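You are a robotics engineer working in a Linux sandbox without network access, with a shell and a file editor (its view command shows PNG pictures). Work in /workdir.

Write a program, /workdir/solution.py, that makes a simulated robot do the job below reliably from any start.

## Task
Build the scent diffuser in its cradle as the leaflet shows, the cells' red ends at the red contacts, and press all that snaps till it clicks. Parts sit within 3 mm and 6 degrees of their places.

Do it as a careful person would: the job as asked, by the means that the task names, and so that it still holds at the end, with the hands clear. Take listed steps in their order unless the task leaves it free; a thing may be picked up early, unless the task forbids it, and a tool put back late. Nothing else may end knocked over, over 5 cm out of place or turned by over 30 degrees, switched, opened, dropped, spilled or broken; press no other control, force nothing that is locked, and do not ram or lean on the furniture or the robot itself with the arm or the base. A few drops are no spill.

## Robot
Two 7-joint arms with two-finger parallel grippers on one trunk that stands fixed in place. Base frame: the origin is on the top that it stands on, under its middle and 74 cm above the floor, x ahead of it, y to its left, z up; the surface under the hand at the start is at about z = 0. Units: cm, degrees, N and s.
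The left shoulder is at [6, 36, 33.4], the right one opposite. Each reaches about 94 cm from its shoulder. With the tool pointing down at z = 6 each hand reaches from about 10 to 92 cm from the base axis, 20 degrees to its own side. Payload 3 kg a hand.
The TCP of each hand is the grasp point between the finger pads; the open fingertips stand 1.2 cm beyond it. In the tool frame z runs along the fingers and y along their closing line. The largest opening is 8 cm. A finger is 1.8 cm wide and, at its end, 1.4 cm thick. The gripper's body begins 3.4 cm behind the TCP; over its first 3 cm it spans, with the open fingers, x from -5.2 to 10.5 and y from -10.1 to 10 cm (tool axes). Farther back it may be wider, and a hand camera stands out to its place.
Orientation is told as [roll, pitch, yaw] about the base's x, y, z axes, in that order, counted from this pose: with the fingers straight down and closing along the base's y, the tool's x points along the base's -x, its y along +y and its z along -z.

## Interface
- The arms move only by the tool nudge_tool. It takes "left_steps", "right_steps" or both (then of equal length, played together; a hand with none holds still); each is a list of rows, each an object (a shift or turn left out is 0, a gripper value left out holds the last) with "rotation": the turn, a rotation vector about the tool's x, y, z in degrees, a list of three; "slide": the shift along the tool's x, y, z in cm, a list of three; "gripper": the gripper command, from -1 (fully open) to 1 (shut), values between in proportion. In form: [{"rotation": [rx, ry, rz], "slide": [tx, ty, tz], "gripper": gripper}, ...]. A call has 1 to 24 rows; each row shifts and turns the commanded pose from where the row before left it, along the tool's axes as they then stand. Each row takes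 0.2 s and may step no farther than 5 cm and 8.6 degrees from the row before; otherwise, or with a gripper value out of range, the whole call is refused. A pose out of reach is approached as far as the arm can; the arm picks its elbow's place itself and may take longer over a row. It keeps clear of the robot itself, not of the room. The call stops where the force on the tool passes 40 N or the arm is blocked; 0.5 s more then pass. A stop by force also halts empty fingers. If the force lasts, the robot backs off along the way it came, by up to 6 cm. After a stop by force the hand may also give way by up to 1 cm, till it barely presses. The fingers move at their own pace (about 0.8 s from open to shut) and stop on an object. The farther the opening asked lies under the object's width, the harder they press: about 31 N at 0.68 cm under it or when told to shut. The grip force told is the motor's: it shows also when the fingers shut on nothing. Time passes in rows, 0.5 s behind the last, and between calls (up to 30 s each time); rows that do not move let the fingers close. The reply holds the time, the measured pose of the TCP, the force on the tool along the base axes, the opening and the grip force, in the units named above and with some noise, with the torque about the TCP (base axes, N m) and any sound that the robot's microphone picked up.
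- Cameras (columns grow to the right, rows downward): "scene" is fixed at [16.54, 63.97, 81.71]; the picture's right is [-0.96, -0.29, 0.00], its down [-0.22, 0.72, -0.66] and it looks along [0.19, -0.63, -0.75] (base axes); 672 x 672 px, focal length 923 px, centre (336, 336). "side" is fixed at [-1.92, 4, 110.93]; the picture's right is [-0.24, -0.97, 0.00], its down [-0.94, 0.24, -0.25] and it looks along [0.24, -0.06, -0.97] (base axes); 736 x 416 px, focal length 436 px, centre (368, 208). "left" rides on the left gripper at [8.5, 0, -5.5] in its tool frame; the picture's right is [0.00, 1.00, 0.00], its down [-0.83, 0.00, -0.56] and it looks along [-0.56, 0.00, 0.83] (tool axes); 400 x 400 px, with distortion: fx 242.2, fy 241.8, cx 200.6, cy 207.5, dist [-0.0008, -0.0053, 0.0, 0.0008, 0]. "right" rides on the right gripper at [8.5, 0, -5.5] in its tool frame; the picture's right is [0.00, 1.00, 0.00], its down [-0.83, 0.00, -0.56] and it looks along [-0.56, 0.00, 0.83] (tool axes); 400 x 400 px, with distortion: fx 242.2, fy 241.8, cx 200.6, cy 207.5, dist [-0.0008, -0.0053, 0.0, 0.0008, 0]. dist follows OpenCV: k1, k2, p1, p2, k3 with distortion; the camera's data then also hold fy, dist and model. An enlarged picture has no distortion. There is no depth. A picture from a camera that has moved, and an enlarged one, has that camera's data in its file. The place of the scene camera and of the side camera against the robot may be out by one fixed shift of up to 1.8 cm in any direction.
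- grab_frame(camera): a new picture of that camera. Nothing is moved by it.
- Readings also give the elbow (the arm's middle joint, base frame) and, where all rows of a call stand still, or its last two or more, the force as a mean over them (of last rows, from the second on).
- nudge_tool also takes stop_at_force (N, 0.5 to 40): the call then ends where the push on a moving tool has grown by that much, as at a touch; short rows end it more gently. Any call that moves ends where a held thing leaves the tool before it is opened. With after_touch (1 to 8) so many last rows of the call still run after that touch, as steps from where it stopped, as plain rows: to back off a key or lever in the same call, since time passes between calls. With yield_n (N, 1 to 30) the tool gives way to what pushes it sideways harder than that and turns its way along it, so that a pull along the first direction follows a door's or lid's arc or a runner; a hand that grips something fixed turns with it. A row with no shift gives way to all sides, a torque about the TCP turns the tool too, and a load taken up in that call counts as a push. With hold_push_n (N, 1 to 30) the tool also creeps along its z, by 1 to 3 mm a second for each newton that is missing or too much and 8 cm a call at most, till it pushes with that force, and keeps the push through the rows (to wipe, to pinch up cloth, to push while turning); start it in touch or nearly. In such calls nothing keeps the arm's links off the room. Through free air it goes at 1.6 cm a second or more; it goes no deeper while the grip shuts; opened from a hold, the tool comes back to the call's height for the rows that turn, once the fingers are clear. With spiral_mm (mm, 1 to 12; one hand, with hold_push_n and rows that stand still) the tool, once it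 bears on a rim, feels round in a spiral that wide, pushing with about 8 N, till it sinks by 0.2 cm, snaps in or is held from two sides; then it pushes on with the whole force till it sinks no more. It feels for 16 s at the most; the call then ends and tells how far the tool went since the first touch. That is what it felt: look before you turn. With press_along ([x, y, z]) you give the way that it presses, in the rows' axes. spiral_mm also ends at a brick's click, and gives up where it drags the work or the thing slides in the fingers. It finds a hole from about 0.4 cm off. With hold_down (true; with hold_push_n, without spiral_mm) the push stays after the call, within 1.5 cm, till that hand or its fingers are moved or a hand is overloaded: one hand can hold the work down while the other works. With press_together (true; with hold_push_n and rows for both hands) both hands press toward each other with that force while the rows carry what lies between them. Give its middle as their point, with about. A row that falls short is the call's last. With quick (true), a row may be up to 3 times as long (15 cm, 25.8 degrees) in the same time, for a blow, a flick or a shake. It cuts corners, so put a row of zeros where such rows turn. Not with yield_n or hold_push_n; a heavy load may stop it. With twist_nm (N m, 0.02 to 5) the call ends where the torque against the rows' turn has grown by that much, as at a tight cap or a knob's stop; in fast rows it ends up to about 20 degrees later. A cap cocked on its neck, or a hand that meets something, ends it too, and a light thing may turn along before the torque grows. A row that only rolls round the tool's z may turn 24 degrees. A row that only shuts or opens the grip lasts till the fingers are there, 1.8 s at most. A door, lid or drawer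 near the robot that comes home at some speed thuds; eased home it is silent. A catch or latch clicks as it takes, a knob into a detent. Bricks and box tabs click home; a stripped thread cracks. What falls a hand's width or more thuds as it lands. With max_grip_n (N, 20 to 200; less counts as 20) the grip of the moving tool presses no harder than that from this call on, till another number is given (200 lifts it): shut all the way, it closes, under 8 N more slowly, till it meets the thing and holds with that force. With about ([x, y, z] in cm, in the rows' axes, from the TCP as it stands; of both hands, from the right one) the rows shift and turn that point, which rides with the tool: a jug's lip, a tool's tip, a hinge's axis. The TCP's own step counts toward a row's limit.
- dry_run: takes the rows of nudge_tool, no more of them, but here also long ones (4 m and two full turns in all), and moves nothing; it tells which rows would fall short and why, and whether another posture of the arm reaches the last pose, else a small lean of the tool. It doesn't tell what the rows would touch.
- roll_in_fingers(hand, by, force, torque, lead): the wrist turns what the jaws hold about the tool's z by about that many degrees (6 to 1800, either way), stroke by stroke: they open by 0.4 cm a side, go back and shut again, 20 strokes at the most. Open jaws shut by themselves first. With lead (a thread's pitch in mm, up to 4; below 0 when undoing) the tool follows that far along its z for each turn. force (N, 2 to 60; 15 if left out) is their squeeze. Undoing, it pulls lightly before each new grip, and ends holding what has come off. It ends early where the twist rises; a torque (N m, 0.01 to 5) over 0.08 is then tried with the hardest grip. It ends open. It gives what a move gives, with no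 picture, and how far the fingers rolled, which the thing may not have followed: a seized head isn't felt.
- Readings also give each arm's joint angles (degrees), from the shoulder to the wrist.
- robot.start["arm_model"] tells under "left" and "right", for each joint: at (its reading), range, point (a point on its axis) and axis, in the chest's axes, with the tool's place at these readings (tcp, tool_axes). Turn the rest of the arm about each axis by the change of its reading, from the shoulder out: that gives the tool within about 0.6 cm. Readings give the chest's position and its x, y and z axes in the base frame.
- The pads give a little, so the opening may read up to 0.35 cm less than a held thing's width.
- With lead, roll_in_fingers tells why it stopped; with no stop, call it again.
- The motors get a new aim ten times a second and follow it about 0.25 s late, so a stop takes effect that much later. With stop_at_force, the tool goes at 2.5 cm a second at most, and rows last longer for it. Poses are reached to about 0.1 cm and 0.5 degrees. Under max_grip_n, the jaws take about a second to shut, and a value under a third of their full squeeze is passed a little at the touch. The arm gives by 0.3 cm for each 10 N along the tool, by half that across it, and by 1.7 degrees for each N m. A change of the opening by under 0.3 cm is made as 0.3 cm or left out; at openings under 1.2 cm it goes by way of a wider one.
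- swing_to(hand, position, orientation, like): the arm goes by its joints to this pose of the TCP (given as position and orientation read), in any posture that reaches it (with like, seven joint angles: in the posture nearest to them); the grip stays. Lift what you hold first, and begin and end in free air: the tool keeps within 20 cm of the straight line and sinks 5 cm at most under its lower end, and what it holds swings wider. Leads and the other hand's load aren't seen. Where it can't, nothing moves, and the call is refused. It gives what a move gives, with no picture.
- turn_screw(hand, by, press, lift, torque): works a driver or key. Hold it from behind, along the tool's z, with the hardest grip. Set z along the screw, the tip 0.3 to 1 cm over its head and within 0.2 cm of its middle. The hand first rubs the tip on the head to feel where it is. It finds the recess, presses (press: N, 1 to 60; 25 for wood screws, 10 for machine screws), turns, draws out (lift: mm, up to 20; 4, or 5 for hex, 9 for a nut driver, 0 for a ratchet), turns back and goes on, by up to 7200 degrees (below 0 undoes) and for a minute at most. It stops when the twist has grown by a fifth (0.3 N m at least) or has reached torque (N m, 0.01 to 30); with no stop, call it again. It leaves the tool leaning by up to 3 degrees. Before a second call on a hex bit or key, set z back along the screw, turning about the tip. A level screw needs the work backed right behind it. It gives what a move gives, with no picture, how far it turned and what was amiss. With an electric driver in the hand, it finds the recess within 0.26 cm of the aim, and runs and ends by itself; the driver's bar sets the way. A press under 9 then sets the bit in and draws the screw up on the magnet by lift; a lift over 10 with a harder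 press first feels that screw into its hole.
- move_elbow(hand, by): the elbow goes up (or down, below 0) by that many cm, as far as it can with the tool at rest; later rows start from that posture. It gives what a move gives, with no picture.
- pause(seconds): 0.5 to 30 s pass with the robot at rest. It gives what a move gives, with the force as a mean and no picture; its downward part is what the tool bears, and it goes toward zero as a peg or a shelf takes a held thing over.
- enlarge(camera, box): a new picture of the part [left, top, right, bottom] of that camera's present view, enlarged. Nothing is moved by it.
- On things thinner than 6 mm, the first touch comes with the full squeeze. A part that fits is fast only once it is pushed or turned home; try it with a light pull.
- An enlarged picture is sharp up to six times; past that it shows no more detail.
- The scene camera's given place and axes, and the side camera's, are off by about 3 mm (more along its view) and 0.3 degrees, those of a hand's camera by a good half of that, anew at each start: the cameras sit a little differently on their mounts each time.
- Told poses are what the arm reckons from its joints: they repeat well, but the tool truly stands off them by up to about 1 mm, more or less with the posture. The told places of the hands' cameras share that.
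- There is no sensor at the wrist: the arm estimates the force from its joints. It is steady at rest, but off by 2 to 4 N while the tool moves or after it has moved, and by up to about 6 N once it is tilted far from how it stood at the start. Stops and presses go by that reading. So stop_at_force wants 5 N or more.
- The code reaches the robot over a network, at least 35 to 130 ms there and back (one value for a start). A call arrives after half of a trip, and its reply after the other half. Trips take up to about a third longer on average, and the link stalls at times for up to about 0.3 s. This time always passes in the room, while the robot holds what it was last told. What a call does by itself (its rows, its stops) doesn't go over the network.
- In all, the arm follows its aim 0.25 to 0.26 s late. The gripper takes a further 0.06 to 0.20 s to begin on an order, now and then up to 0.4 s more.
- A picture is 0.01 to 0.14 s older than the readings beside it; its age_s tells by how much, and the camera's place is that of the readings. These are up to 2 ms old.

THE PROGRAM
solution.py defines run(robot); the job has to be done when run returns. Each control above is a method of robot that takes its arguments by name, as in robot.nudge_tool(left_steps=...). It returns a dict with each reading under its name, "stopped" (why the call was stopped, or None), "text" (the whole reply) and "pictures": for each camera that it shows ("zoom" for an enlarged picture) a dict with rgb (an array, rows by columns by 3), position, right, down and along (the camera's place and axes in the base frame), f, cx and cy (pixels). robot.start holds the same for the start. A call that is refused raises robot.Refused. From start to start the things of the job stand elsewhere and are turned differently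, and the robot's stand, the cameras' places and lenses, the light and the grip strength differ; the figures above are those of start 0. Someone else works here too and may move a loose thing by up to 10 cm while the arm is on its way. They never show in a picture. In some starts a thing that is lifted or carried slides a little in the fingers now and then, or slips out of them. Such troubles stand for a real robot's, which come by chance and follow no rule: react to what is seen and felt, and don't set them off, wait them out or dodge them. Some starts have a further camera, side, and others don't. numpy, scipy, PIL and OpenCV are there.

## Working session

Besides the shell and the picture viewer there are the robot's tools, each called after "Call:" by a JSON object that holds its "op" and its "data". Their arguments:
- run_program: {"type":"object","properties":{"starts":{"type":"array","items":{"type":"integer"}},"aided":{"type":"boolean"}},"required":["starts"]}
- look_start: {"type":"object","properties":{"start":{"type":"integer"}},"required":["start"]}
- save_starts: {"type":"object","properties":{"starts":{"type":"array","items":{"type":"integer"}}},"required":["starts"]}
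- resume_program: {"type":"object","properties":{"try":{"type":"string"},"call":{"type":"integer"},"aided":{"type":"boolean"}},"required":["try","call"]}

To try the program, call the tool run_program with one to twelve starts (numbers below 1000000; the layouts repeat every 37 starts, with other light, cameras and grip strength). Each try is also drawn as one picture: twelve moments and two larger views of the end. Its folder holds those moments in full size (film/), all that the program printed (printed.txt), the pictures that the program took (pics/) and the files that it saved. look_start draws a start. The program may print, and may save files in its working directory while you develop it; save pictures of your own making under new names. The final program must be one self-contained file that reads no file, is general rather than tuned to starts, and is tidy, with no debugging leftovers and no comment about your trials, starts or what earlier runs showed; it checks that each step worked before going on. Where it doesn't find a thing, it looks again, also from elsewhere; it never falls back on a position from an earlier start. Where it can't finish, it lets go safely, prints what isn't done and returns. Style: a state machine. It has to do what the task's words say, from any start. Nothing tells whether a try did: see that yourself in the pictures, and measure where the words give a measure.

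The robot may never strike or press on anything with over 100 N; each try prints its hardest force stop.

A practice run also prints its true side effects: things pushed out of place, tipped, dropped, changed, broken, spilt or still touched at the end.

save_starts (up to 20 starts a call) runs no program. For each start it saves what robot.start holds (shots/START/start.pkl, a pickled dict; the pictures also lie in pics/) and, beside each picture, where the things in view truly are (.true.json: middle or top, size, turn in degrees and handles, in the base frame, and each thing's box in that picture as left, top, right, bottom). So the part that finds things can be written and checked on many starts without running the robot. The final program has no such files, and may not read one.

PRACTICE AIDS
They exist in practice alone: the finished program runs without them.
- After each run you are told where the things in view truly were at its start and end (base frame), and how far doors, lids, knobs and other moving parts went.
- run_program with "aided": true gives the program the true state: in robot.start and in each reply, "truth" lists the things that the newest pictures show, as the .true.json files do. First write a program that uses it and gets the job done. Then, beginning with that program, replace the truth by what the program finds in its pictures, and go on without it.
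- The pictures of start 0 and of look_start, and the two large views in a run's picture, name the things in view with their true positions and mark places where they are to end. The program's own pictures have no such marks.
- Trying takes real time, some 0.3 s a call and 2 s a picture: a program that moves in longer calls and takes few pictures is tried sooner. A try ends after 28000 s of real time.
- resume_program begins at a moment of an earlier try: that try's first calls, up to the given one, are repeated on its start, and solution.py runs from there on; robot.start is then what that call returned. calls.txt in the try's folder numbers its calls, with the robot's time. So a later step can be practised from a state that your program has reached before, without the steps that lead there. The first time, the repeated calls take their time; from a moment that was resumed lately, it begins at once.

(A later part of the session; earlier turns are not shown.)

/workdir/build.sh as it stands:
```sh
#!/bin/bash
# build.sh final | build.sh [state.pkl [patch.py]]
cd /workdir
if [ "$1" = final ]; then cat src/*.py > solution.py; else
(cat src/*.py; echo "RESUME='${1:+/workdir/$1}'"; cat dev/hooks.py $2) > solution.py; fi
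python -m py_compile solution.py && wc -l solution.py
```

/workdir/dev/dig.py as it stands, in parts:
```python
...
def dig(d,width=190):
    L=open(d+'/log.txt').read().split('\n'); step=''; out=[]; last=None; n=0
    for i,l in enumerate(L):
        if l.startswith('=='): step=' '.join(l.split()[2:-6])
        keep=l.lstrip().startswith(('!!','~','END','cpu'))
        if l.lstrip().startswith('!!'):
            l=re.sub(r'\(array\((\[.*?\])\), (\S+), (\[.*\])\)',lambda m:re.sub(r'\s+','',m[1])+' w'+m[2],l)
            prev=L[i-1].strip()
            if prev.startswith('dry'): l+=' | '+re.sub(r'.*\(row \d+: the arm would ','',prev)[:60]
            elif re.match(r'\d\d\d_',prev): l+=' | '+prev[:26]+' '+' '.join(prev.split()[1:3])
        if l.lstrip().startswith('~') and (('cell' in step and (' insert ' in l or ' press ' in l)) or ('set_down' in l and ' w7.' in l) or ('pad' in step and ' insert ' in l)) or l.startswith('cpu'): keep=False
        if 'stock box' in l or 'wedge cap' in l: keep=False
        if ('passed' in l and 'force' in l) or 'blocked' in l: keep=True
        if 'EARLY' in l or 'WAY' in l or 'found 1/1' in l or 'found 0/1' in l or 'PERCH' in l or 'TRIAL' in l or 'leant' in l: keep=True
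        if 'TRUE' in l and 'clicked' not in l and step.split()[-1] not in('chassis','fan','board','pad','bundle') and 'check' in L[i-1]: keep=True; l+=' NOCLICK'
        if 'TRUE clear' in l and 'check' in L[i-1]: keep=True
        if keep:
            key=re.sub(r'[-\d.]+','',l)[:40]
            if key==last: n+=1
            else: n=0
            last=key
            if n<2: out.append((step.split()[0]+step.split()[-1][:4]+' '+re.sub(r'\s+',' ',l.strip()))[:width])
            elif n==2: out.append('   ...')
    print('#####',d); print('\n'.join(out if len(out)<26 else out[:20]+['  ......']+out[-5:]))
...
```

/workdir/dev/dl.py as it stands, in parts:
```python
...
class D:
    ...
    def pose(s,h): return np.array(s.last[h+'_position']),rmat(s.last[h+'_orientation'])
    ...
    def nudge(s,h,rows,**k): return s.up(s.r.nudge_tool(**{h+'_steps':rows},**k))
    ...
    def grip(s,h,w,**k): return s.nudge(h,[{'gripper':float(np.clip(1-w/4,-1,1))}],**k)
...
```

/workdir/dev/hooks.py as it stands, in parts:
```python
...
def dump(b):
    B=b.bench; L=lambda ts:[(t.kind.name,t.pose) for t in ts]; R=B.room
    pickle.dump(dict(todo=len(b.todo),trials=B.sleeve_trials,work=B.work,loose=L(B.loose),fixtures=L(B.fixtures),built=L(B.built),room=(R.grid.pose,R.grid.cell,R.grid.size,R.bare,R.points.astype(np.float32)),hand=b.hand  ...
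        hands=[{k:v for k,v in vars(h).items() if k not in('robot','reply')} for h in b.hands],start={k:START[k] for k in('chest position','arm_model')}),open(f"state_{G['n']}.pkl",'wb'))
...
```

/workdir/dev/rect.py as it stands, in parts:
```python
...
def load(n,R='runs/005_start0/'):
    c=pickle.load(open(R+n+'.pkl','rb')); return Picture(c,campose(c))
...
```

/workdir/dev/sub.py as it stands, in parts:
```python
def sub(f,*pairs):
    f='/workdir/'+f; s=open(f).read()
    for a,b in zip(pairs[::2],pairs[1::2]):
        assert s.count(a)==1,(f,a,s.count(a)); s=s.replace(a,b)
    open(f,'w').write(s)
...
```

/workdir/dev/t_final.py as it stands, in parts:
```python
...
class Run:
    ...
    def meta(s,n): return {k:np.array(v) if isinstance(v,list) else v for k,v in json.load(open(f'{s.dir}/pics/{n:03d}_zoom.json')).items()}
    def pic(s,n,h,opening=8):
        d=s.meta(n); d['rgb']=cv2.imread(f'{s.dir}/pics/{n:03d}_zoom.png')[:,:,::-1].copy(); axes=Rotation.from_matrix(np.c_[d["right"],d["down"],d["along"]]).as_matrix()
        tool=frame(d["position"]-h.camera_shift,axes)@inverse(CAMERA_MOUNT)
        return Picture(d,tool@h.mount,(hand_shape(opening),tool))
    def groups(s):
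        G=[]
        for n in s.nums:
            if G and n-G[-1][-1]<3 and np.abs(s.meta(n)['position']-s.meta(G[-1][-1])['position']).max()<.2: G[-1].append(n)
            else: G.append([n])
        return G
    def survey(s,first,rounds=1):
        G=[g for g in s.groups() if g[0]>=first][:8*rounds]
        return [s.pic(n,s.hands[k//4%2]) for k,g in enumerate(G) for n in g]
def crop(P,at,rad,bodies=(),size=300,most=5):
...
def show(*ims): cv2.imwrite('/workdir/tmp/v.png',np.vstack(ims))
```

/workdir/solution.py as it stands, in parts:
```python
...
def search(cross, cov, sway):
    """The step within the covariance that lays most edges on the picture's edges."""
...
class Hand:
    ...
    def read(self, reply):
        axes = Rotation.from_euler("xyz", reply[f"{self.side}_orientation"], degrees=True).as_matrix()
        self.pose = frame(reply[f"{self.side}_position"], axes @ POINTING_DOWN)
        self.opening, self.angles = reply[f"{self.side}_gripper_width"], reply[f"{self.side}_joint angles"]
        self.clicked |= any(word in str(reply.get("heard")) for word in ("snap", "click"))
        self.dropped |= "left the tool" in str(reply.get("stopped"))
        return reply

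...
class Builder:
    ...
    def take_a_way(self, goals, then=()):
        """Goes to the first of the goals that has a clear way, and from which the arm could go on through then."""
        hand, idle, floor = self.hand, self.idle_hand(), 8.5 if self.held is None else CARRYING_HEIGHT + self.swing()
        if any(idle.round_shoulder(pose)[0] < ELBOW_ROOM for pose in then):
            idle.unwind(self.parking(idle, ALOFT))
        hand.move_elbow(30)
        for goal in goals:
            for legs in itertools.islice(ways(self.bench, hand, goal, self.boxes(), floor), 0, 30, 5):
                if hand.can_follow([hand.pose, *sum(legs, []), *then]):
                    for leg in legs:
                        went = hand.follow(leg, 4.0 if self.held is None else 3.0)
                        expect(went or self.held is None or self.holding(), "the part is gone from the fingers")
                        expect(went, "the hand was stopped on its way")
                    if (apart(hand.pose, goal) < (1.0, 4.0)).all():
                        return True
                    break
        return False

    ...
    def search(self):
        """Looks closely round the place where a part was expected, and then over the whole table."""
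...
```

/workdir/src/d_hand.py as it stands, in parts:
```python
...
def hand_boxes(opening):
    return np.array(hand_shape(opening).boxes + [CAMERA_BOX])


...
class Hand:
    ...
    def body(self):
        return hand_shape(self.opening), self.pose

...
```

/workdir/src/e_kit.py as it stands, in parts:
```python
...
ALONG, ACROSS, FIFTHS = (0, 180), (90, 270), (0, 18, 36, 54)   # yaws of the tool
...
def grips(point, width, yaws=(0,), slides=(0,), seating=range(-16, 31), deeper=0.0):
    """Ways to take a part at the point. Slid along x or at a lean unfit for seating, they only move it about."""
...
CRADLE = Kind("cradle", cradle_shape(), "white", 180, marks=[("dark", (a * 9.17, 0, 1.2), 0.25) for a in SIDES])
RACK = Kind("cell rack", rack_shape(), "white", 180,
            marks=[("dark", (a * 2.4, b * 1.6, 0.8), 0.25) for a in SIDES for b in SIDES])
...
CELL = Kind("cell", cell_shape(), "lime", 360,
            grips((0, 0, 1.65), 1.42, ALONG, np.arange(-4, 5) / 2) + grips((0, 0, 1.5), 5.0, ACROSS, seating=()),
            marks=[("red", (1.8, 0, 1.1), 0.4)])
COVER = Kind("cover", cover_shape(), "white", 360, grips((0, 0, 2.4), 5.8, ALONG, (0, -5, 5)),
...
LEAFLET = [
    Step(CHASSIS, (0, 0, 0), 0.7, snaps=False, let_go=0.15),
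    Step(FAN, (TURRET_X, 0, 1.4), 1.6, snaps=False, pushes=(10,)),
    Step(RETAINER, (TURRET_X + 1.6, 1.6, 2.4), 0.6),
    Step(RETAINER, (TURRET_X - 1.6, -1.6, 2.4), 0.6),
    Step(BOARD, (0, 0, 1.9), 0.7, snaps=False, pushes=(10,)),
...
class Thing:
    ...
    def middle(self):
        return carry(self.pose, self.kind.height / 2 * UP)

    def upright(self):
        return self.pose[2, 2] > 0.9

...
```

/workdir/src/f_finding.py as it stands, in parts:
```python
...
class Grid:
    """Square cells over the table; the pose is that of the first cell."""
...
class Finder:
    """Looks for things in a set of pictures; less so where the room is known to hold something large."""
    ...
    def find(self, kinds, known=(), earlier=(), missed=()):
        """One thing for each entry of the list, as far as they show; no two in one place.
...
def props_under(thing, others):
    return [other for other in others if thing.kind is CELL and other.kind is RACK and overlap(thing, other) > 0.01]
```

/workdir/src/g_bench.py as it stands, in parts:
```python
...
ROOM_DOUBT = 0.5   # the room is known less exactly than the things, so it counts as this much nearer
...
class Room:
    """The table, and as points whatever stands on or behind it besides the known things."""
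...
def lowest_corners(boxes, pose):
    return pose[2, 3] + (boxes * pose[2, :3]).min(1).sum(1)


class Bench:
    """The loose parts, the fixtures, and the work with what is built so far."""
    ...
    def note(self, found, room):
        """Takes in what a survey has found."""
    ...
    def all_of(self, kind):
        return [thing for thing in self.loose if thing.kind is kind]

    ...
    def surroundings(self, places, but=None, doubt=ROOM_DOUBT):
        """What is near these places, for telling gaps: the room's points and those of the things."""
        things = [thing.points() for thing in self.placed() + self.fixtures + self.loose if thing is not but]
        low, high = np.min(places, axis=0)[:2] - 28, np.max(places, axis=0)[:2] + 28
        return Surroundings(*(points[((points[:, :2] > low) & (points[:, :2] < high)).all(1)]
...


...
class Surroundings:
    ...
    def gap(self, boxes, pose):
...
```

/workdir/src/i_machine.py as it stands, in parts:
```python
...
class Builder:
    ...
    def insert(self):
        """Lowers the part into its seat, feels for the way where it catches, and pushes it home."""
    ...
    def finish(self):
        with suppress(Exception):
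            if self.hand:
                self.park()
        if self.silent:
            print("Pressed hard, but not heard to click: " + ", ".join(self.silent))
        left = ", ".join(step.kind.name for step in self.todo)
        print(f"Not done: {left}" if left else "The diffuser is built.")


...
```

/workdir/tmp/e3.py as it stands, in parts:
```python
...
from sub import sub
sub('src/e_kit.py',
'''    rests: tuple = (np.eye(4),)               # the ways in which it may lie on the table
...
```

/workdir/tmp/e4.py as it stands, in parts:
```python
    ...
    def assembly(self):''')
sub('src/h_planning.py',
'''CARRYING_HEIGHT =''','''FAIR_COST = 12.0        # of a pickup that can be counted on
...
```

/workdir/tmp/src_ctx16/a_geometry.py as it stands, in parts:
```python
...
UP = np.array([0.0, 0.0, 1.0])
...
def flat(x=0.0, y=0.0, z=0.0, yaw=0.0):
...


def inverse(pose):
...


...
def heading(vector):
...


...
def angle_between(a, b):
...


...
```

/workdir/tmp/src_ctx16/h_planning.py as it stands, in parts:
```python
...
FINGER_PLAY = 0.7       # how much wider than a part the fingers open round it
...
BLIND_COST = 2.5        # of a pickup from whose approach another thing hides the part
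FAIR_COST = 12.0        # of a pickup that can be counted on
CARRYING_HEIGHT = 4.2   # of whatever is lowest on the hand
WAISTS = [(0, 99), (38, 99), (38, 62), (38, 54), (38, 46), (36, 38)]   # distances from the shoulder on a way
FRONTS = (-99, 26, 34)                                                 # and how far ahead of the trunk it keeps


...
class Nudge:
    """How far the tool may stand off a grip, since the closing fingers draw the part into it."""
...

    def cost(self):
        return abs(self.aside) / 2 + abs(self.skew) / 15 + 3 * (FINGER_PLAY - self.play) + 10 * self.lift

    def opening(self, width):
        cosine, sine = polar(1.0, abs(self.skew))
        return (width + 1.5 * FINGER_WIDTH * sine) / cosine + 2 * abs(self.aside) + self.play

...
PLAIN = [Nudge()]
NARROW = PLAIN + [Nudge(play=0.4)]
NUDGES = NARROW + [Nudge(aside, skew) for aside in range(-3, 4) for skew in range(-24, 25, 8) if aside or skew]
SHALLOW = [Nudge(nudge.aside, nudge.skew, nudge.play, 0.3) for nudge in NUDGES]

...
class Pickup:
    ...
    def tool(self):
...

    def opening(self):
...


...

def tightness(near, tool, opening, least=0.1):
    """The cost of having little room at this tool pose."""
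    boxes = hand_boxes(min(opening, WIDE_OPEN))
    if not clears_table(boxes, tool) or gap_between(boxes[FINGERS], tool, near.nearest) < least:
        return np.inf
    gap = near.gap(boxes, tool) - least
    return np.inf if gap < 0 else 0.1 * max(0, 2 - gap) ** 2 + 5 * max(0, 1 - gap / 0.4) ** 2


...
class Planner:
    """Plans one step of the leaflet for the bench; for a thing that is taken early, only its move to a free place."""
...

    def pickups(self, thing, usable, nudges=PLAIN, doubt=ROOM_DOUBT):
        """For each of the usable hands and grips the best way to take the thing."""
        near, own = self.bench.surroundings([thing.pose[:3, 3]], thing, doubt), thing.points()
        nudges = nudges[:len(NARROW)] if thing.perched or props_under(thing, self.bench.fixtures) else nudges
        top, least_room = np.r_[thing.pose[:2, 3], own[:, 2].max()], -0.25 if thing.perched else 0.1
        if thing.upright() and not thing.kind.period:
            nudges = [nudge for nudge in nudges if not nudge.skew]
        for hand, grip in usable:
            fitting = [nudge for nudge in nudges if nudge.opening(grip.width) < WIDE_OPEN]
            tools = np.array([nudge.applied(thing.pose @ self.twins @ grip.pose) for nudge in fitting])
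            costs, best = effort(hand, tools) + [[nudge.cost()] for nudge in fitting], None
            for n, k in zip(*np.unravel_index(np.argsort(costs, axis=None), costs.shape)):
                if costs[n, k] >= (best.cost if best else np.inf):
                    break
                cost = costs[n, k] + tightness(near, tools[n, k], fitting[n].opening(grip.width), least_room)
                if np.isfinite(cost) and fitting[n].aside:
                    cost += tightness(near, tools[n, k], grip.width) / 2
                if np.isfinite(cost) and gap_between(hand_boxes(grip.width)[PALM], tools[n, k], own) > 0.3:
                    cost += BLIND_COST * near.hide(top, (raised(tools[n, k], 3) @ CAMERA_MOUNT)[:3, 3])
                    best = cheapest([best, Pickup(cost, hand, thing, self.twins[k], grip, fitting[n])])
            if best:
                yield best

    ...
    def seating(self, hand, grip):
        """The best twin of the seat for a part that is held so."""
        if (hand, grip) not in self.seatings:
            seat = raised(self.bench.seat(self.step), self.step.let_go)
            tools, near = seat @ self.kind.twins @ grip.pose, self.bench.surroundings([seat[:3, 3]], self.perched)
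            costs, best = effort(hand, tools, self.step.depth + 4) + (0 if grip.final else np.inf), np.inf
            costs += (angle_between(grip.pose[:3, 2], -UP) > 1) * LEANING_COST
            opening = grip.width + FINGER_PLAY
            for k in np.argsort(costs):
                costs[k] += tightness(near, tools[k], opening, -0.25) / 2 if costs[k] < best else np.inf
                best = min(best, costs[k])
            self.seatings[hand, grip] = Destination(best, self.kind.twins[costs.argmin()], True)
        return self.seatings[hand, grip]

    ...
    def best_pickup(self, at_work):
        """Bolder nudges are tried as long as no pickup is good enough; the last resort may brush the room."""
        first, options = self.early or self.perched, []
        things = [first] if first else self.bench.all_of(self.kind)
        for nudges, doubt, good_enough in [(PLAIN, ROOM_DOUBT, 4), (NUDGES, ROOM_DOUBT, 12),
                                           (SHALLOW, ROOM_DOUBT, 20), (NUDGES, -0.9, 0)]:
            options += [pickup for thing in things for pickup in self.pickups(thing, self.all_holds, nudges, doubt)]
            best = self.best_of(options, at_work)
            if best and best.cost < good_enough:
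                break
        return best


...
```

View /workdir/tmp/v.png

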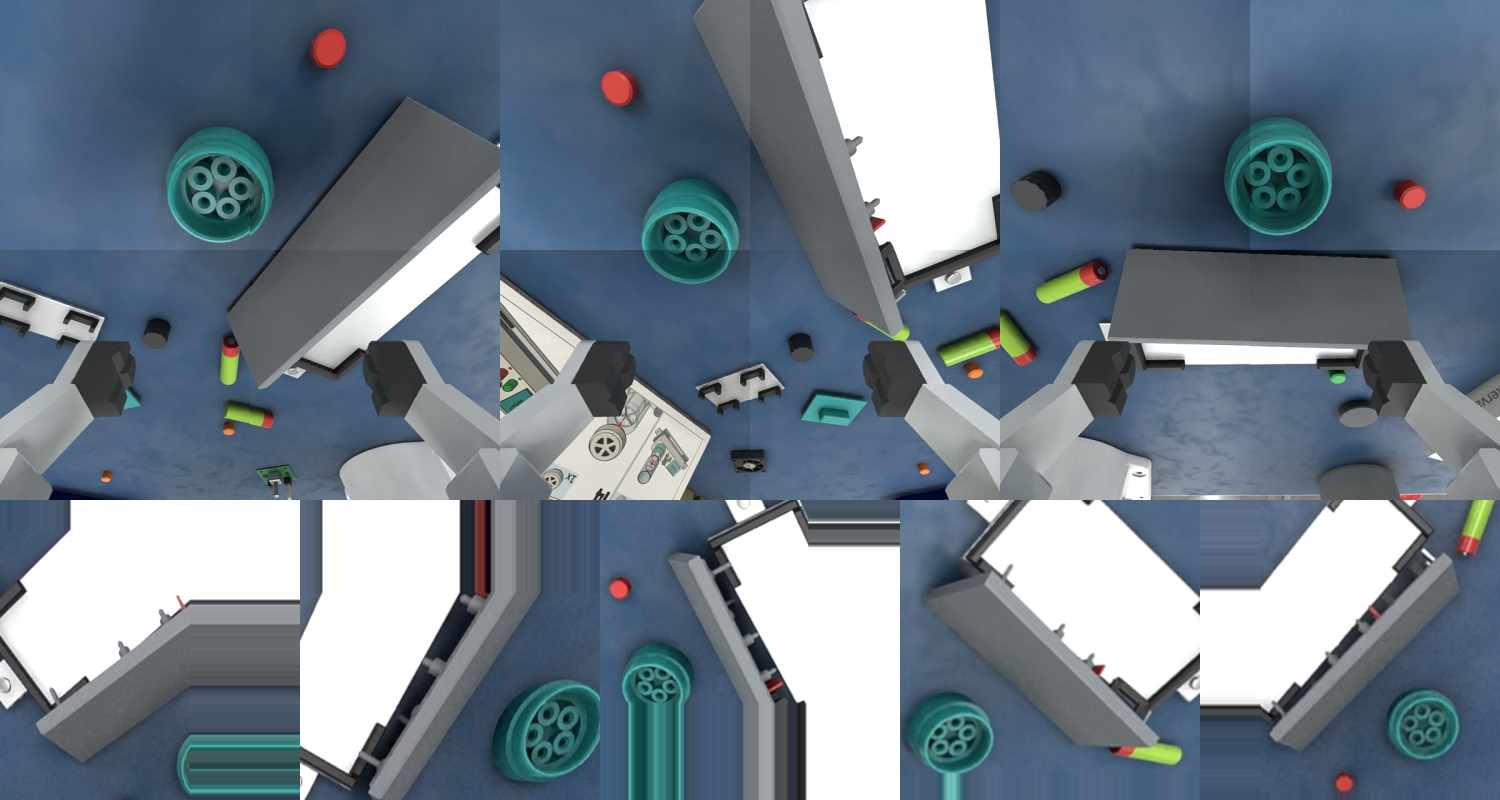

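```bash
cd /workdir/dev && cat > t_6054.py <<'E'
from t_final import *
R=Run('078_start6054'); G=R.groups()
hi=[g[0] for g in G if R.meta(g[0])['position'][2]>50]; print(hi[:40])
b=Bench(); kinds=[s.kind for s in LEAFLET]+[CRADLE,RACK]
P=R.survey(hi[0]); F=Finder(P,Grid(flat(-10,-105),(95,195),.25)); found=F.find(kinds); b.note(found,Room(F,found,R.hands))
rack=b.fixtures[0]
for c in b.all_of(CELL): print(c.rating,c.pose[:3,3],c.middle(),heading(c.pose[:3,0]),angle_between(c.pose[:3,2],UP),'rack',rack.pose[:3,3],heading(rack.pose[:3,0]),rack.rating, (inverse(rack.pose)@c.pose)[:3])
c=[c for c in b.all_of(CELL) if props_under(c,b.fixtures)][0]
ims=[crop(P,c.middle(),4.5),crop(P,c.middle(),4.5,[c.body(),rack.body()])]
pickle.dump((b.work,[(t.kind.name,t.pose) for t in b.loose],[(t.kind.name,t.pose) for t in b.fixtures],b.room.grid.pose,b.room.grid.size,b.room.bare,b.room.points),open('/workdir/tmp/b6054.pkl','wb'))
pl=Planner(b,R.hands,LEAFLET[6])
print([(round(p.cost,1),p.hand.side,p.grip.width,p.grip.pose[:3,3],p.nudge) for p in pl.pickups(c,pl.all_holds,NUDGES)][:5])
show(*ims)
E
python t_6054.py; grep -n "def rack_shape" -A16 ../src/b_shapes.py; grep -n "def cell_shape" -A8 ../src/b_shapes.py
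cd ..; for d in runs/05[5-9]* runs/06* runs/07*; do l=$(grep -a "Not done" $d/printed.txt 2>/dev/null | head -1 | cut -c1-40); [ -n "$l" ] && echo "$d $l"; done | awk '{printf "%s; ", $0}' | sed 's/runs\///g; s/Not done: //g; s/start//g'
```

```text
[13, 18, 23, 29, 36, 41, 46, 52, 117, 122, 128, 133, 139, 145, 150, 155, 532, 537, 542, 547, 553, 558, 563, 569, 576, 581, 586, 591, 597, 602, 607, 612, 619, 624, 629, 634, 640, 645, 650, 655]
0.2758433951464774 [34.02 27.47  0.  ] [34.02 27.47  0.71] -41.747064867164596 0.0 rack [49.5  18.99  0.  ] 0.32317144893690597 0.1676452823660064 [[  0.74   0.67   0.   -15.43]
 [ -0.67   0.74   0.     8.57]
 [  0.     0.     1.     0.  ]]
0.47566527128219604 [49.25 19.27  0.11] [49.21 19.26  0.82] -167.6079433727299 3.312088310749091 rack [49.5  18.99  0.  ] 0.32317144893690597 0.1676452823660064 [[-0.98  0.21 -0.06 -0.25]
 [-0.21 -0.98 -0.01  0.28]
 [-0.06  0.    1.    0.11]]
[]
34:def rack_shape():
35-    shape = Shape().box(both(3.7), both(2.17), (0, 0.3), posts=False)
36-    for a, b in itertools.product(SIDES, SIDES):
37-        across = (b * 1.3, b * 1.9)
38-        shape.box((a * 1.55, a * 3.25), across, (0.3, 0.7), posts=False)
39-        shape.box((a * 1.25, a * 1.55), across, (0.3, 1.4), foot=False)
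40-        shape.box((a * 3.25, a * 3.55), across, (0.3, 1.4), foot=False)
41-    return shape
42-
43-
44-def chassis_shape():
45-    shape = Shape().box(both(8.8), both(2.9), (0, 0.8)).box(both(8.493), both(2.597), (0.8, 0.92), posts=False)
46-    shape.box(both(8.37), both(2.475), (0.92, 1.1), foot=False, posts=False)
47-    for a in SIDES:
48-        for b in SIDES:
49-            shape.post(0.373, (1.1, 1.4), (TURRET_X + a * 1.6, b * 1.6)).post(0.373, (1.1, 1.9), (a * 1.6, b * 1.7))
50-        shape.post(0.167, (1.4, 3.0), (TURRET_X + a * 1.6, a * 1.6), 0.1).post(0.167, (1.9, 2.6), (a * 1.6, 1.7), 0.1)
77:def cell_shape():
78-    body = Shape(0.1).lathe([(0, -2.5), (0.71, -2.5), (0.71, 1.25), (0.71, 2.32), (0, 2.32)])
79-    return Group((body, frame((0, 0, 0.71), LYING)))
80-
81-
82-def cover_shape():
83-    shape = Shape().box(both(8.8), both(2.9), (0, 2.9)).rectangle((-7.98, -3.2), both(2.085), 2.9)
84-    shape.lathe([(2.317, 2.9), (2.317, 3.25), (2.2, 3.39), (2.037, 3.29), (2.037, 2.9)], (TURRET_X, 0))
85-    shape.arc(1.48, 2.9, (TURRET_X, 0)).arc(0.4, 2.9, (0, 0.8))
058_2030 red key cap, green key cap, sp; 059_138 red key cap, green key cap, sp; 060_3001 fan retainer, circuit board, c; 060_3005 fan retainer, circuit board, c; 060_3022 fan retainer, circuit board, c; 061_3022 fan retainer, circuit board, c; 061_3039 fan retainer, circuit board, c; 062_3022 fan retainer, circuit board, c; 063_3022 fan retainer, circuit board, c; 064_3022 fan retainer, circuit board, c; 065_3022 fan retainer, circuit board, c; 067_4006 circuit board, cell, cell, cov; 067_4024 circuit board, cell, cell, cov; 068_4024 fan retainer, circuit board, c; 075_102 circuit board, cell, cell, cov; 075_1027 circuit board, cell, cell, cov; 075_4006 circuit board, cell, cell, cov; 075_4024 circuit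 board, cell, cell, cov; 078_6039 chassis, fan, fan retainer, fa; 078_6054 cell, cover, battery hatch, re; 
```

View /workdir/tmp/v.png

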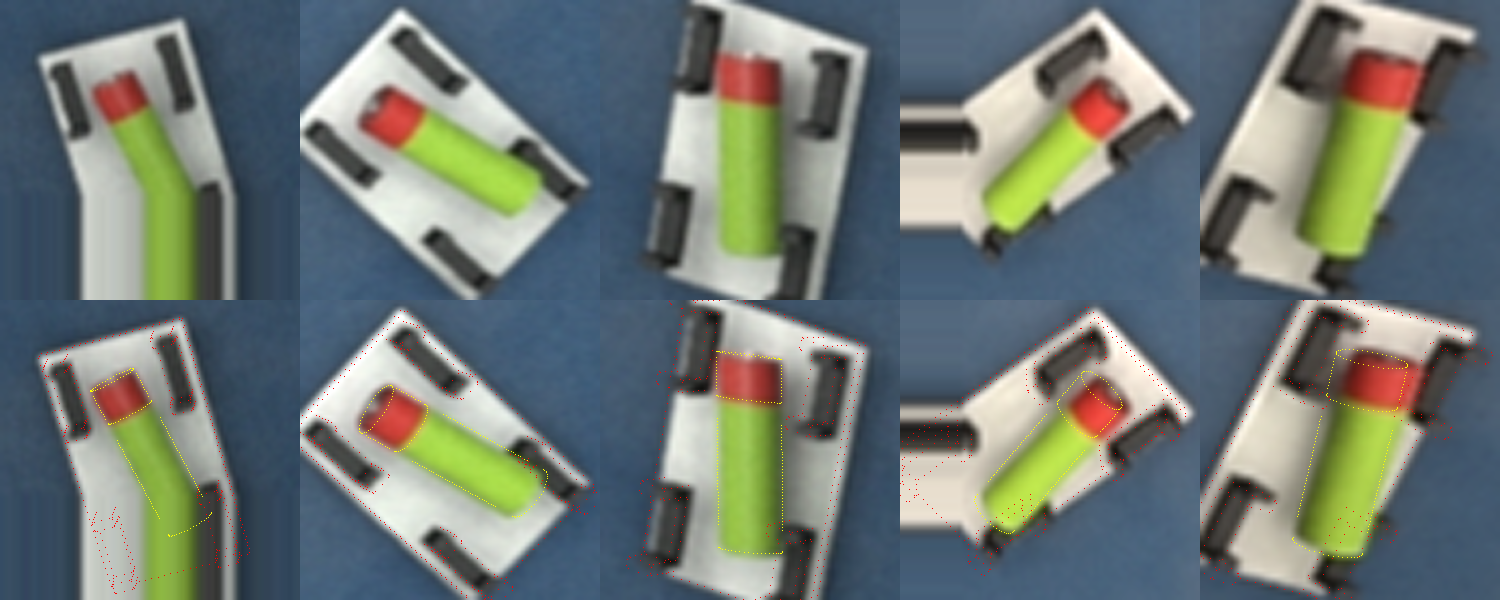

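```bash
cd /workdir && python - <<'E'
import glob,re,os
from collections import Counter
C=Counter(); n=0; rows=[]
for d in sorted(glob.glob('runs/0[3-7]*')):
    f=d+'/log.txt'
    if os.path.exists(f):
        t=open(f,errors='ignore').read()
        if '== step 0' not in t or 'RESUME=\'/' in open(d+'/solution.py').read(): continue
        n+=1; step=None; got=[]
        for l in t.splitlines():
            if l.startswith('== step'): step=' '.join(l.split()[2:4])
            if 'left the tool' in l: got.append(step)
        end=re.search(r'END todo (\d+)',t)
        if got: rows.append(f"{d[5:].replace('start','')}:{','.join(g.replace(' ','') for g in got)}>{end and end[1]}")
        for g in set(got): C[g]+=1
    elif os.path.exists(d+'/printed.txt'):
        n+=1; t=open(d+'/printed.txt',errors='ignore').read(); got=[l.split(',')[0] for l in t.splitlines() if 'gone from' in l or 'stopped on its way' in l]
        if got: rows.append(f"{d[5:].replace('start','')}:{','.join(got[:4])}>{'ok' if 'is built' in t else 'NO'}")
        for g in set(got): C[g]+=1
print(n,C); print(' '.join(rows))
E
```

```text
176 Counter({'15 clear': 14, '12 filter': 11, '7 cover': 8, 'chassis': 7, '3 fan': 6, 'filter pad': 6, 'vent cap': 6, '0 chassis': 5, 'cell': 5, 'clear sleeve': 4, '0 filter': 3, '1 fan': 3, '6 cell': 3, '4 circuit': 3, '8 battery': 3, 'green key cap': 3, 'fan retainer': 3, 'tube bundle': 3, '14 tube': 2, '9 red': 2, '10 green': 2, 'cover': 2, 'circuit board': 2, '13 turret': 1, '11 speed': 1, '5 cell': 1, 'speed knob': 1, 'fan': 1, '16 vent': 1, 'turret cup': 1})
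030_39:12filter,12filter>0 030_42:12filter,15clear>2 030_44:12filter>0 030_49:7cover,12filter,15clear>0 030_56:12filter>0 030_57:12filter>0 031_63:12filter,12filter,12filter,12filter,12filter,12filter,12filter>0 031_67:7cover,13turret,15clear>0 031_68:0chassis,11speed,12filter,12filter,12filter,12filter,12filter,12filter,12filter,12filter,12filter,12filter,12filter,12filter>5 032_39:0filter,0filter,0filter,0filter,0filter,0filter,0filter,0filter,0filter,0filter,0filter>17 032_63:0filter,0filter,0filter,0filter,0filter,0filter,0filter,0filter,0filter,0filter,0filter>17 032_68:0filter,0filter,0filter,0filter,0filter,0filter,0filter,0filter,0filter,0filter,0filter,0filter,0filter>17 033_116:1fan>0 039_85:0chassis>8 039_89:12filter>0 039_92:6cell>0 043_106:15clear,15clear>0 043_83:0chassis>0 043_97:14tube,14tube,15clear,15clear>0 044_117:15clear>0 044_118:1fan>16 044_137:4circuit,12filter,12filter,15clear,15clear>2 045_103:5cell>10 045_107:3fan>0 045_117:6cell,7cover>10 045_139:7cover,8battery,9red>6 045_99:1fan>8 046_111:7cover>0 046_118:15clear>0 046_130:3fan,15clear>0 046_137:3fan,4circuit>0 046_142:0chassis,0chassis,0chassis,8battery>0 049_1004:7cover,8battery,12filter,14tube,15clear>0 049_1009:15clear>0 049_1019:9red,9red>8 049_1020:0chassis>0 049_135:6cell>0 050_2012:chassis,speed knob>NO 050_2018:chassis,chassis,fan,green key cap>NO 050_2021:cell,filter pad,clear sleeve,clear sleeve>ok 050_2024:filter pad,clear sleeve,vent cap>ok 052_2000:10green,15clear>0 052_2012:15clear,16vent>0 052_2018:4circuit,7cover>0 060_3005:3fan>14 060_3010:10green>0 060_3022:3fan,3fan>14 061_3001:7cover,15clear>0 061_3022:3fan>14 066_4000:chassis,chassis,clear sleeve,vent cap>ok 066_4006:cell,cover,filter pad>ok 066_4012:chassis,turret cup>ok 066_4015:fan retainer,vent cap>ok 066_4024:fan retainer>ok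 066_4027:vent cap>ok 066_4033:green key cap>ok 076_5001:cell,cell,tube bundle>ok 076_5004:filter pad>ok 076_5007:tube bundle>ok 076_5010:fan retainer>ok 076_5013:cell,cell,vent cap>ok 076_5019:chassis,chassis,chassis>ok 076_5028:filter pad>ok 076_5034:filter pad,vent cap,vent cap>ok 078_6036:green key cap>ok 078_6039:chassis>NO 078_6045:circuit board>ok 078_6054:chassis>NO 078_6060:circuit board,cell,cover,tube bundle>ok 078_6063:clear sleeve>ok
```

```bash
cd /workdir && cp -r src tmp/src_ctx17 && cat dev/sub.py dev/t_plan.py dev/tr.py && python - <<'E'
import sys; sys.path.insert(0,'dev')
from sub import sub
sub('src/h_planning.py',
'''FAIR_COST = 12.0        # of a pickup that can be counted on
''','''FAIR_COST = 12.0        # of a pickup that can be counted on
DRAGGING_COST = 12.0    # of drawing a part into the grip where it lies on another thing
LEAST_GAP = 0.1         # that the hand keeps from other things
BRUSHING_GAP = -0.25    # where it may touch them
''',
'''    def cost(self):
        return abs(self.aside) / 2 + abs(self.skew) / 15 + 3 * (FINGER_PLAY - self.play) + 10 * self.lift
''','''    def cost(self, on_table):
        drag = abs(self.aside) / 2 + abs(self.skew) / 15
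        return drag + DRAGGING_COST * (drag > 0 and not on_table) + 3 * (FINGER_PLAY - self.play) + 10 * self.lift
''',
'def tightness(near, tool, opening, least=0.1):','def tightness(near, tool, opening, least):',
'nudges=PLAIN, doubt=ROOM_DOUBT):','nudges=PLAIN, doubt=ROOM_DOUBT, least=LEAST_GAP):',
'''        nudges = nudges[:len(NARROW)] if thing.perched or props_under(thing, self.bench.fixtures) else nudges
        top, least_room = np.r_[thing.pose[:2, 3], own[:, 2].max()], -0.25 if thing.perched else 0.1
''','''        on_table = not (thing.perched or props_under(thing, self.bench.fixtures))
        top, least = np.r_[thing.pose[:2, 3], own[:, 2].max()], BRUSHING_GAP if thing.perched else least
''',
'[[nudge.cost()] for','[[nudge.cost(on_table)] for',
'fitting[n].opening(grip.width), least_room)','fitting[n].opening(grip.width), least)',
'tightness(near, tools[n, k], grip.width) / 2','tightness(near, tools[n, k], grip.width, least) / 2',
'tightness(near, tools[k], opening, -0.25)','tightness(near, tools[k], opening, BRUSHING_GAP)',
'''the last resort may brush the room."""''','''the last resorts may brush what is near."""''',
'''        for nudges, doubt, good_enough in [(PLAIN, ROOM_DOUBT, 4), (NUDGES, ROOM_DOUBT, 12),
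                                           (SHALLOW, ROOM_DOUBT, 20), (NUDGES, -0.9, 0)]:
            options += [pickup for thing in things for pickup in self.pickups(thing, self.all_holds, nudges, doubt)]
''','''        for good_enough, *daring in [(4, PLAIN), (12, NUDGES), (20, SHALLOW), (np.inf, NUDGES, -0.9),
                                     (np.inf, NUDGES + SHALLOW, -0.5, BRUSHING_GAP)]:
            options += [pickup for thing in things for pickup in self.pickups(thing, self.all_holds, *daring)]
''')
E
cd dev && cat > t_6054b.py <<'E'
from t_final import *
K={k.name:k for k in list(globals().values()) if isinstance(k,Kind)}
R=Run('078_start6054'); w,lo,fi,gp,gs,bare,pts=pickle.load(open('/workdir/tmp/b6054.pkl','rb'))
b=Bench(); b.work=w; b.loose=[Thing(K[n],p) for n,p in lo]; b.fixtures=[Thing(K[n],p) for n,p in fi]
r=b.room=Room.__new__(Room); r.grid=Grid.__new__(Grid); r.grid.pose,r.grid.cell,r.grid.size,r.bare,r.points=gp,.5,gs,bare,pts
c=[c for c in b.all_of(CELL) if props_under(c,b.fixtures)][0]; b.loose=[t for t in b.loose if t.kind is not CELL or t is c]
for pose in [c.pose,flat(49.1,19.25,.3,-170),flat(49.1,19.25,.3,-168),flat(49.1,19.25,.3,-160)]:
    c.pose=pose; t0=time.time(); p=Planner(b,R.hands,LEAFLET[6]).best_pickup(None)
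    print(p and (round(p.cost,1),p.hand.side,p.grip.width,p.grip.pose[:3,3],p.grip.final,p.nudge),round(time.time()-t0))
E
python t_6054b.py
```

```text
def sub(f,*pairs):
    f='/workdir/'+f; s=open(f).read()
    for a,b in zip(pairs[::2],pairs[1::2]):
        assert s.count(a)==1,(f,a,s.count(a)); s=s.replace(a,b)
    open(f,'w').write(s)
def between(f,a,b):
    s=open('/workdir/'+f).read(); i=s.index(a); return s[i:s.index(b,i)]
from t_room import *
import os
LAST={}
for f in sorted(glob.glob('/workdir/runs/*/found0.pkl')):
    s=int(f.split('_start')[1].split('/')[0])
    if os.path.exists(f.replace('found0','survey')) and len(pickle.load(open(f,'rb')))==19: LAST[s%37]=s
def sim(s,make=bench_of):
    b=make(s); at=None; out=[]; t0=time.time(); B=Builder.__new__(Builder); B.bench,B.hands,B.patience=b,HANDS,60
    for n,main in enumerate(LEAFLET):
        txt=''; odd=False; B.todo=LEAFLET[n:]
        for k in range(11):
            due=TRIAL if main.kind is SLEEVE and b.sleeve_needs_trial() else main; w=B.in_the_way(due); txt+='WAY'*bool(w); step,early=B.soon_shut_in() or w or (due,None)
            p=Planner(b,HANDS,step,early).best_pickup(at)
            if early: txt+='EARLY-'+step.kind.name.split()[-1]+'-'; odd=True
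            if p is None: txt+='NONE'+str(b.all_of(step.kind)[0].pose[:2,3].round()); odd=True; b.loose.remove(b.all_of(main.kind)[0]); d=Destination(0,np.eye(4),True); break
            brush=not np.isfinite(tightness(b.surroundings([p.thing.pose[:3,3]],p.thing),p.tool(),p.opening()))
            at=p.hand; b.loose.remove(p.thing); d=Planner(b,HANDS,step,early).destination(p.hand,p.grip,p.thing.pose[:3,3]); lean=angle_between(p.tool()[:3,2],-UP)
            txt+=('T' if step is TRIAL else '')+f'{p.hand.side[0]}{p.cost:.0f}'+(f'/{lean:.0f}d' if lean>3 else '')+(f'n{p.nudge.aside},{p.nudge.skew},{p.nudge.lift}' if p.nudge.cost() else '')+('BRUSH'+str(p.thing.pose[:2,3].round()))*brush+(f'>{d.cost:.0f}' if d.seat else f'~,')
            odd|=p.cost>6 or brush or d.seat and d.cost>6
            if d.seat and step is TRIAL: b.loose.append(p.thing); b.note_trial(.11*len(b.sleeve_trials)); txt+=','; continue
            if d.seat: break
            b.loose.append(Thing(step.kind,d.pose))
        else: txt+='LOOP'; odd=True; d=Destination(0,np.eye(4),True); b.loose.remove(b.all_of(main.kind)[0])
        b.built.append(Thing(main.kind,flat(*main.seat)@d.pose))
        if odd: out.append(main.kind.name.split()[-1][:4]+':'+txt)
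    return f'{s} ({b.work[0,3]:.0f},{b.work[1,3]:.0f}) {time.time()-t0:.0f}s '+' '.join(out)
if __name__=='__main__':
    from multiprocessing import Pool
    cv2.setNumThreads(1); print(len(LAST),[k for k in range(37) if k not in LAST])
    with Pool(2) as P:
        for r in P.imap(sim,[int(a) for a in sys.argv[1:]] or [LAST[k] for k in sorted(LAST)],1): print(r,flush=True)
from sv import *
NAME={'diffuser chassis':'chassis','small fan':'fan','fan retainer':'retainer','circuit board':'board','battery cell':'cell','diffuser cover':'cover','battery hatch':'hatch','red key cap':'red cap','green key cap':'green cap','speed knob':'knob','filter pad':'filter','turret cup':'cup','scented tube bundle':'bundle','clear sleeve':'sleeve','vent cap':'vent cap'}
ALL=pickle.load(open('/workdir/tmp/allt.pkl','rb'))
def truth(s): return [(NAME[t['name']],t) for t in ALL[s%37] if t['name'] in NAME]
STARTS=sorted({int(f.split('_start')[1].split('/')[0]) for f in glob.glob('/workdir/runs/*/survey.pkl')}-{0,1})

KN={'chassis':CHASSIS,'fan':FAN,'retainer':RETAINER,'board':BOARD,'cell':CELL,'cover':COVER,'hatch':HATCH,'red cap':RED_CAP,'green cap':GREEN_CAP,'knob':KNOB,'filter':FILTER,'cup':CUP,'bundle':BUNDLE,'sleeve':SLEEVE,'vent cap':VENT_CAP}
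(np.float64(9.0), 'left', 1.42, array([0.  , 0.  , 1.94]), np.True_, Nudge(aside=0, skew=0, play=0.7, lift=0.3)) 12
(np.float64(6.2), 'right', 1.42, array([0.  , 0.  , 1.95]), False, Nudge(aside=0, skew=0, play=0.7, lift=0)) 8
(np.float64(7.8), 'left', 1.42, array([0.  , 0.  , 1.94]), np.True_, Nudge(aside=0, skew=0, play=0.7, lift=0.3)) 16
(np.float64(9.1), 'left', 1.42, array([0.  , 0.  , 1.93]), False, Nudge(aside=0, skew=0, play=0.7, lift=0.3)) 17
```

```bash
cd /workdir && python - <<'E'
import sys; sys.path.insert(0,'dev')
from sub import sub
sub('src/e_kit.py','''            grips((0, 0, 1.65), 1.42, ALONG, np.arange(-4, 5) / 2) + grips((0, 0, 1.5), 5.0, ACROSS, seating=()),
''','''            grips((0, 0, 1.65), 1.42, ALONG, (*np.arange(-4, 5) / 2, -0.25, 0.25))
            + grips((0, 0, 1.5), 5.0, ACROSS, seating=()),
''')
sub('dev/t_plan.py','p.tool(),p.opening()))','p.tool(),p.opening(),.1))','p.nudge.cost()','p.nudge.cost(1)')
sub('dev/t_6054b.py','p.grip.final,p.nudge)','p.grip.final,p.nudge,b.surroundings([c.pose[:3,3]],c).gap(hand_boxes(p.opening()),p.tool()),lowest_corners(hand_boxes(2),p.tool()).min())')
E
cd dev; python t_6054b.py
```

```text
(np.float64(9.0), 'left', 1.42, array([0.  , 0.  , 1.94]), np.True_, Nudge(aside=0, skew=0, play=0.7, lift=0.3), 0.10964193010629797, np.float64(0.8505954768244921)) 15
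(np.float64(5.8), 'right', 1.42, array([-0.25,  0.  ,  1.95]), False, Nudge(aside=0, skew=0, play=0.7, lift=0), 0.12346404880879835, np.float64(0.75)) 10
(np.float64(7.8), 'left', 1.42, array([0.  , 0.  , 1.94]), np.True_, Nudge(aside=0, skew=0, play=0.7, lift=0.3), 0.15558157329455324, np.float64(1.0499999999999998)) 18
(np.float64(8.5), 'left', 1.42, array([-0.25,  0.  ,  1.94]), False, Nudge(aside=0, skew=0, play=0.7, lift=0.3), 0.12412456012239592, np.float64(1.0499999999999998)) 18
```

```bash
cd /workdir && python - <<'E'
import sys; sys.path.insert(0,'dev')
from sub import sub
sub('src/h_planning.py','''    def opening(self, width):
        cosine''','''    def suits(self, thing):
        """A skew does nothing for a round part, and a cell that is taken above its middle slips out."""
        return not ((self.skew and thing.upright() and not thing.kind.period) or (self.lift and thing.kind is CELL))

    def opening(self, width):
        cosine''',
'SHALLOW = [Nudge(','SHALLOW = PLAIN + [Nudge(',
'''        if thing.upright() and not thing.kind.period:
            nudges = [nudge for nudge in nudges if not nudge.skew]
''','''        nudges = [nudge for nudge in nudges if nudge.suits(thing)]
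''')
E
cd dev; python t_6054b.py
```

```text
(np.float64(17.0), 'right', 1.42, array([0.  , 0.  , 1.76]), np.True_, Nudge(aside=-2, skew=-24, play=0.7, lift=0), 0.3229458884444234, np.float64(0.6031055422195668)) 7
(np.float64(5.8), 'right', 1.42, array([-0.25,  0.  ,  1.95]), False, Nudge(aside=0, skew=0, play=0.7, lift=0), 0.12346404880879835, np.float64(0.75)) 10
(np.float64(16.6), 'right', 1.42, array([0.  , 0.  , 1.65]), np.True_, Nudge(aside=-2, skew=-24, play=0.7, lift=0), 0.3615059117980536, np.float64(0.75)) 9
(np.float64(16.7), 'right', 1.42, array([0.  , 0.  , 1.85]), np.True_, Nudge(aside=-2, skew=-24, play=0.7, lift=0), 0.3416951384967897, np.float64(0.7499999999999991)) 8
```

```bash
cd /workdir && python - <<'E'
import sys; sys.path.insert(0,'dev')
from sub import sub
sub('src/h_planning.py','''DRAGGING_COST = 12.0    # of drawing a part into the grip where it lies on another thing
''','',
'''    def cost(self, on_table):
        drag = abs(self.aside) / 2 + abs(self.skew) / 15
        return drag + DRAGGING_COST * (drag > 0 and not on_table) + 3 * (FINGER_PLAY - self.play) + 10 * self.lift
''','''    def cost(self):
        return abs(self.aside) / 2 + abs(self.skew) / 15 + 3 * (FINGER_PLAY - self.play) + 10 * self.lift
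''','[[nudge.cost(on_table)] for','[[nudge.cost()] for',
'''        on_table = not (thing.perched or props_under(thing, self.bench.fixtures))
''','',
'''        nudges = [nudge for nudge in nudges if nudge.suits(thing)]
''','''        nudges = [nudge for nudge in nudges if nudge.suits(thing)]
        if thing.perched or props_under(thing, self.bench.fixtures):   # it can't be dragged there
            nudges = [nudge for nudge in nudges if not nudge.aside and abs(nudge.skew) < 10]
''')
sub('dev/t_plan.py','p.nudge.cost(1)','p.nudge.cost()')
E
cd dev; python t_6054b.py
```

```text
(np.float64(6.4), 'left', 1.42, array([0.  , 0.  , 1.94]), np.True_, Nudge(aside=0, skew=-8, play=0.7, lift=0), 0.11801628721733548, np.float64(0.5505954768244923)) 1
(np.float64(4.1), 'left', 1.42, array([0.  , 0.  , 1.94]), np.True_, Nudge(aside=0, skew=-8, play=0.7, lift=0), 0.22261225113444139, np.float64(0.7500000000000002)) 2
(np.float64(4.9), 'left', 1.42, array([0.  , 0.  , 1.94]), np.True_, Nudge(aside=0, skew=-8, play=0.7, lift=0), 0.18105302399766143, np.float64(0.7500000000000002)) 1
(np.float64(6.4), 'left', 1.42, array([-2.  ,  0.  ,  1.94]), np.False_, Nudge(aside=0, skew=8, play=0.7, lift=0), 0.10828652692719064, np.float64(0.7500000000000002)) 2
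```

```bash
cd /workdir && ./build.sh && cat dev/dig.py
```

```text
2580 solution.py
import sys,re,glob
def dig(d,width=190):
    L=open(d+'/log.txt').read().split('\n'); step=''; out=[]; last=None; n=0
    for i,l in enumerate(L):
        if l.startswith('=='): step=' '.join(l.split()[2:-6])
        keep=l.lstrip().startswith(('!!','~','END','cpu'))
        if l.lstrip().startswith('!!'):
            l=re.sub(r'\(array\((\[.*?\])\), (\S+), (\[.*\])\)',lambda m:re.sub(r'\s+','',m[1])+' w'+m[2],l)
            prev=L[i-1].strip()
            if prev.startswith('dry'): l+=' | '+re.sub(r'.*\(row \d+: the arm would ','',prev)[:60]
            elif re.match(r'\d\d\d_',prev): l+=' | '+prev[:26]+' '+' '.join(prev.split()[1:3])
        if l.lstrip().startswith('~') and (('cell' in step and (' insert ' in l or ' press ' in l)) or ('set_down' in l and ' w7.' in l) or ('pad' in step and ' insert ' in l)) or l.startswith('cpu'): keep=False
        if 'stock box' in l or 'wedge cap' in l: keep=False
        if ('passed' in l and 'force' in l) or 'blocked' in l: keep=True
        if 'EARLY' in l or 'WAY' in l or 'found 1/1' in l or 'found 0/1' in l or 'PERCH' in l or 'TRIAL' in l or 'leant' in l: keep=True
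        if 'TRUE' in l and 'clicked' not in l and step.split()[-1] not in('chassis','fan','board','pad','bundle') and 'check' in L[i-1]: keep=True; l+=' NOCLICK'
        if 'TRUE clear' in l and 'check' in L[i-1]: keep=True
        if keep:
            key=re.sub(r'[-\d.]+','',l)[:40]
            if key==last: n+=1
            else: n=0
            last=key
            if n<2: out.append((step.split()[0]+step.split()[-1][:4]+' '+re.sub(r'\s+',' ',l.strip()))[:width])
            elif n==2: out.append('   ...')
    print('#####',d); print('\n'.join(out if len(out)<26 else out[:20]+['  ......']+out[-5:]))
for a in sys.argv[1:]:
    for d in sorted(glob.glob(f'/workdir/runs/{a}*')): dig(d)
```

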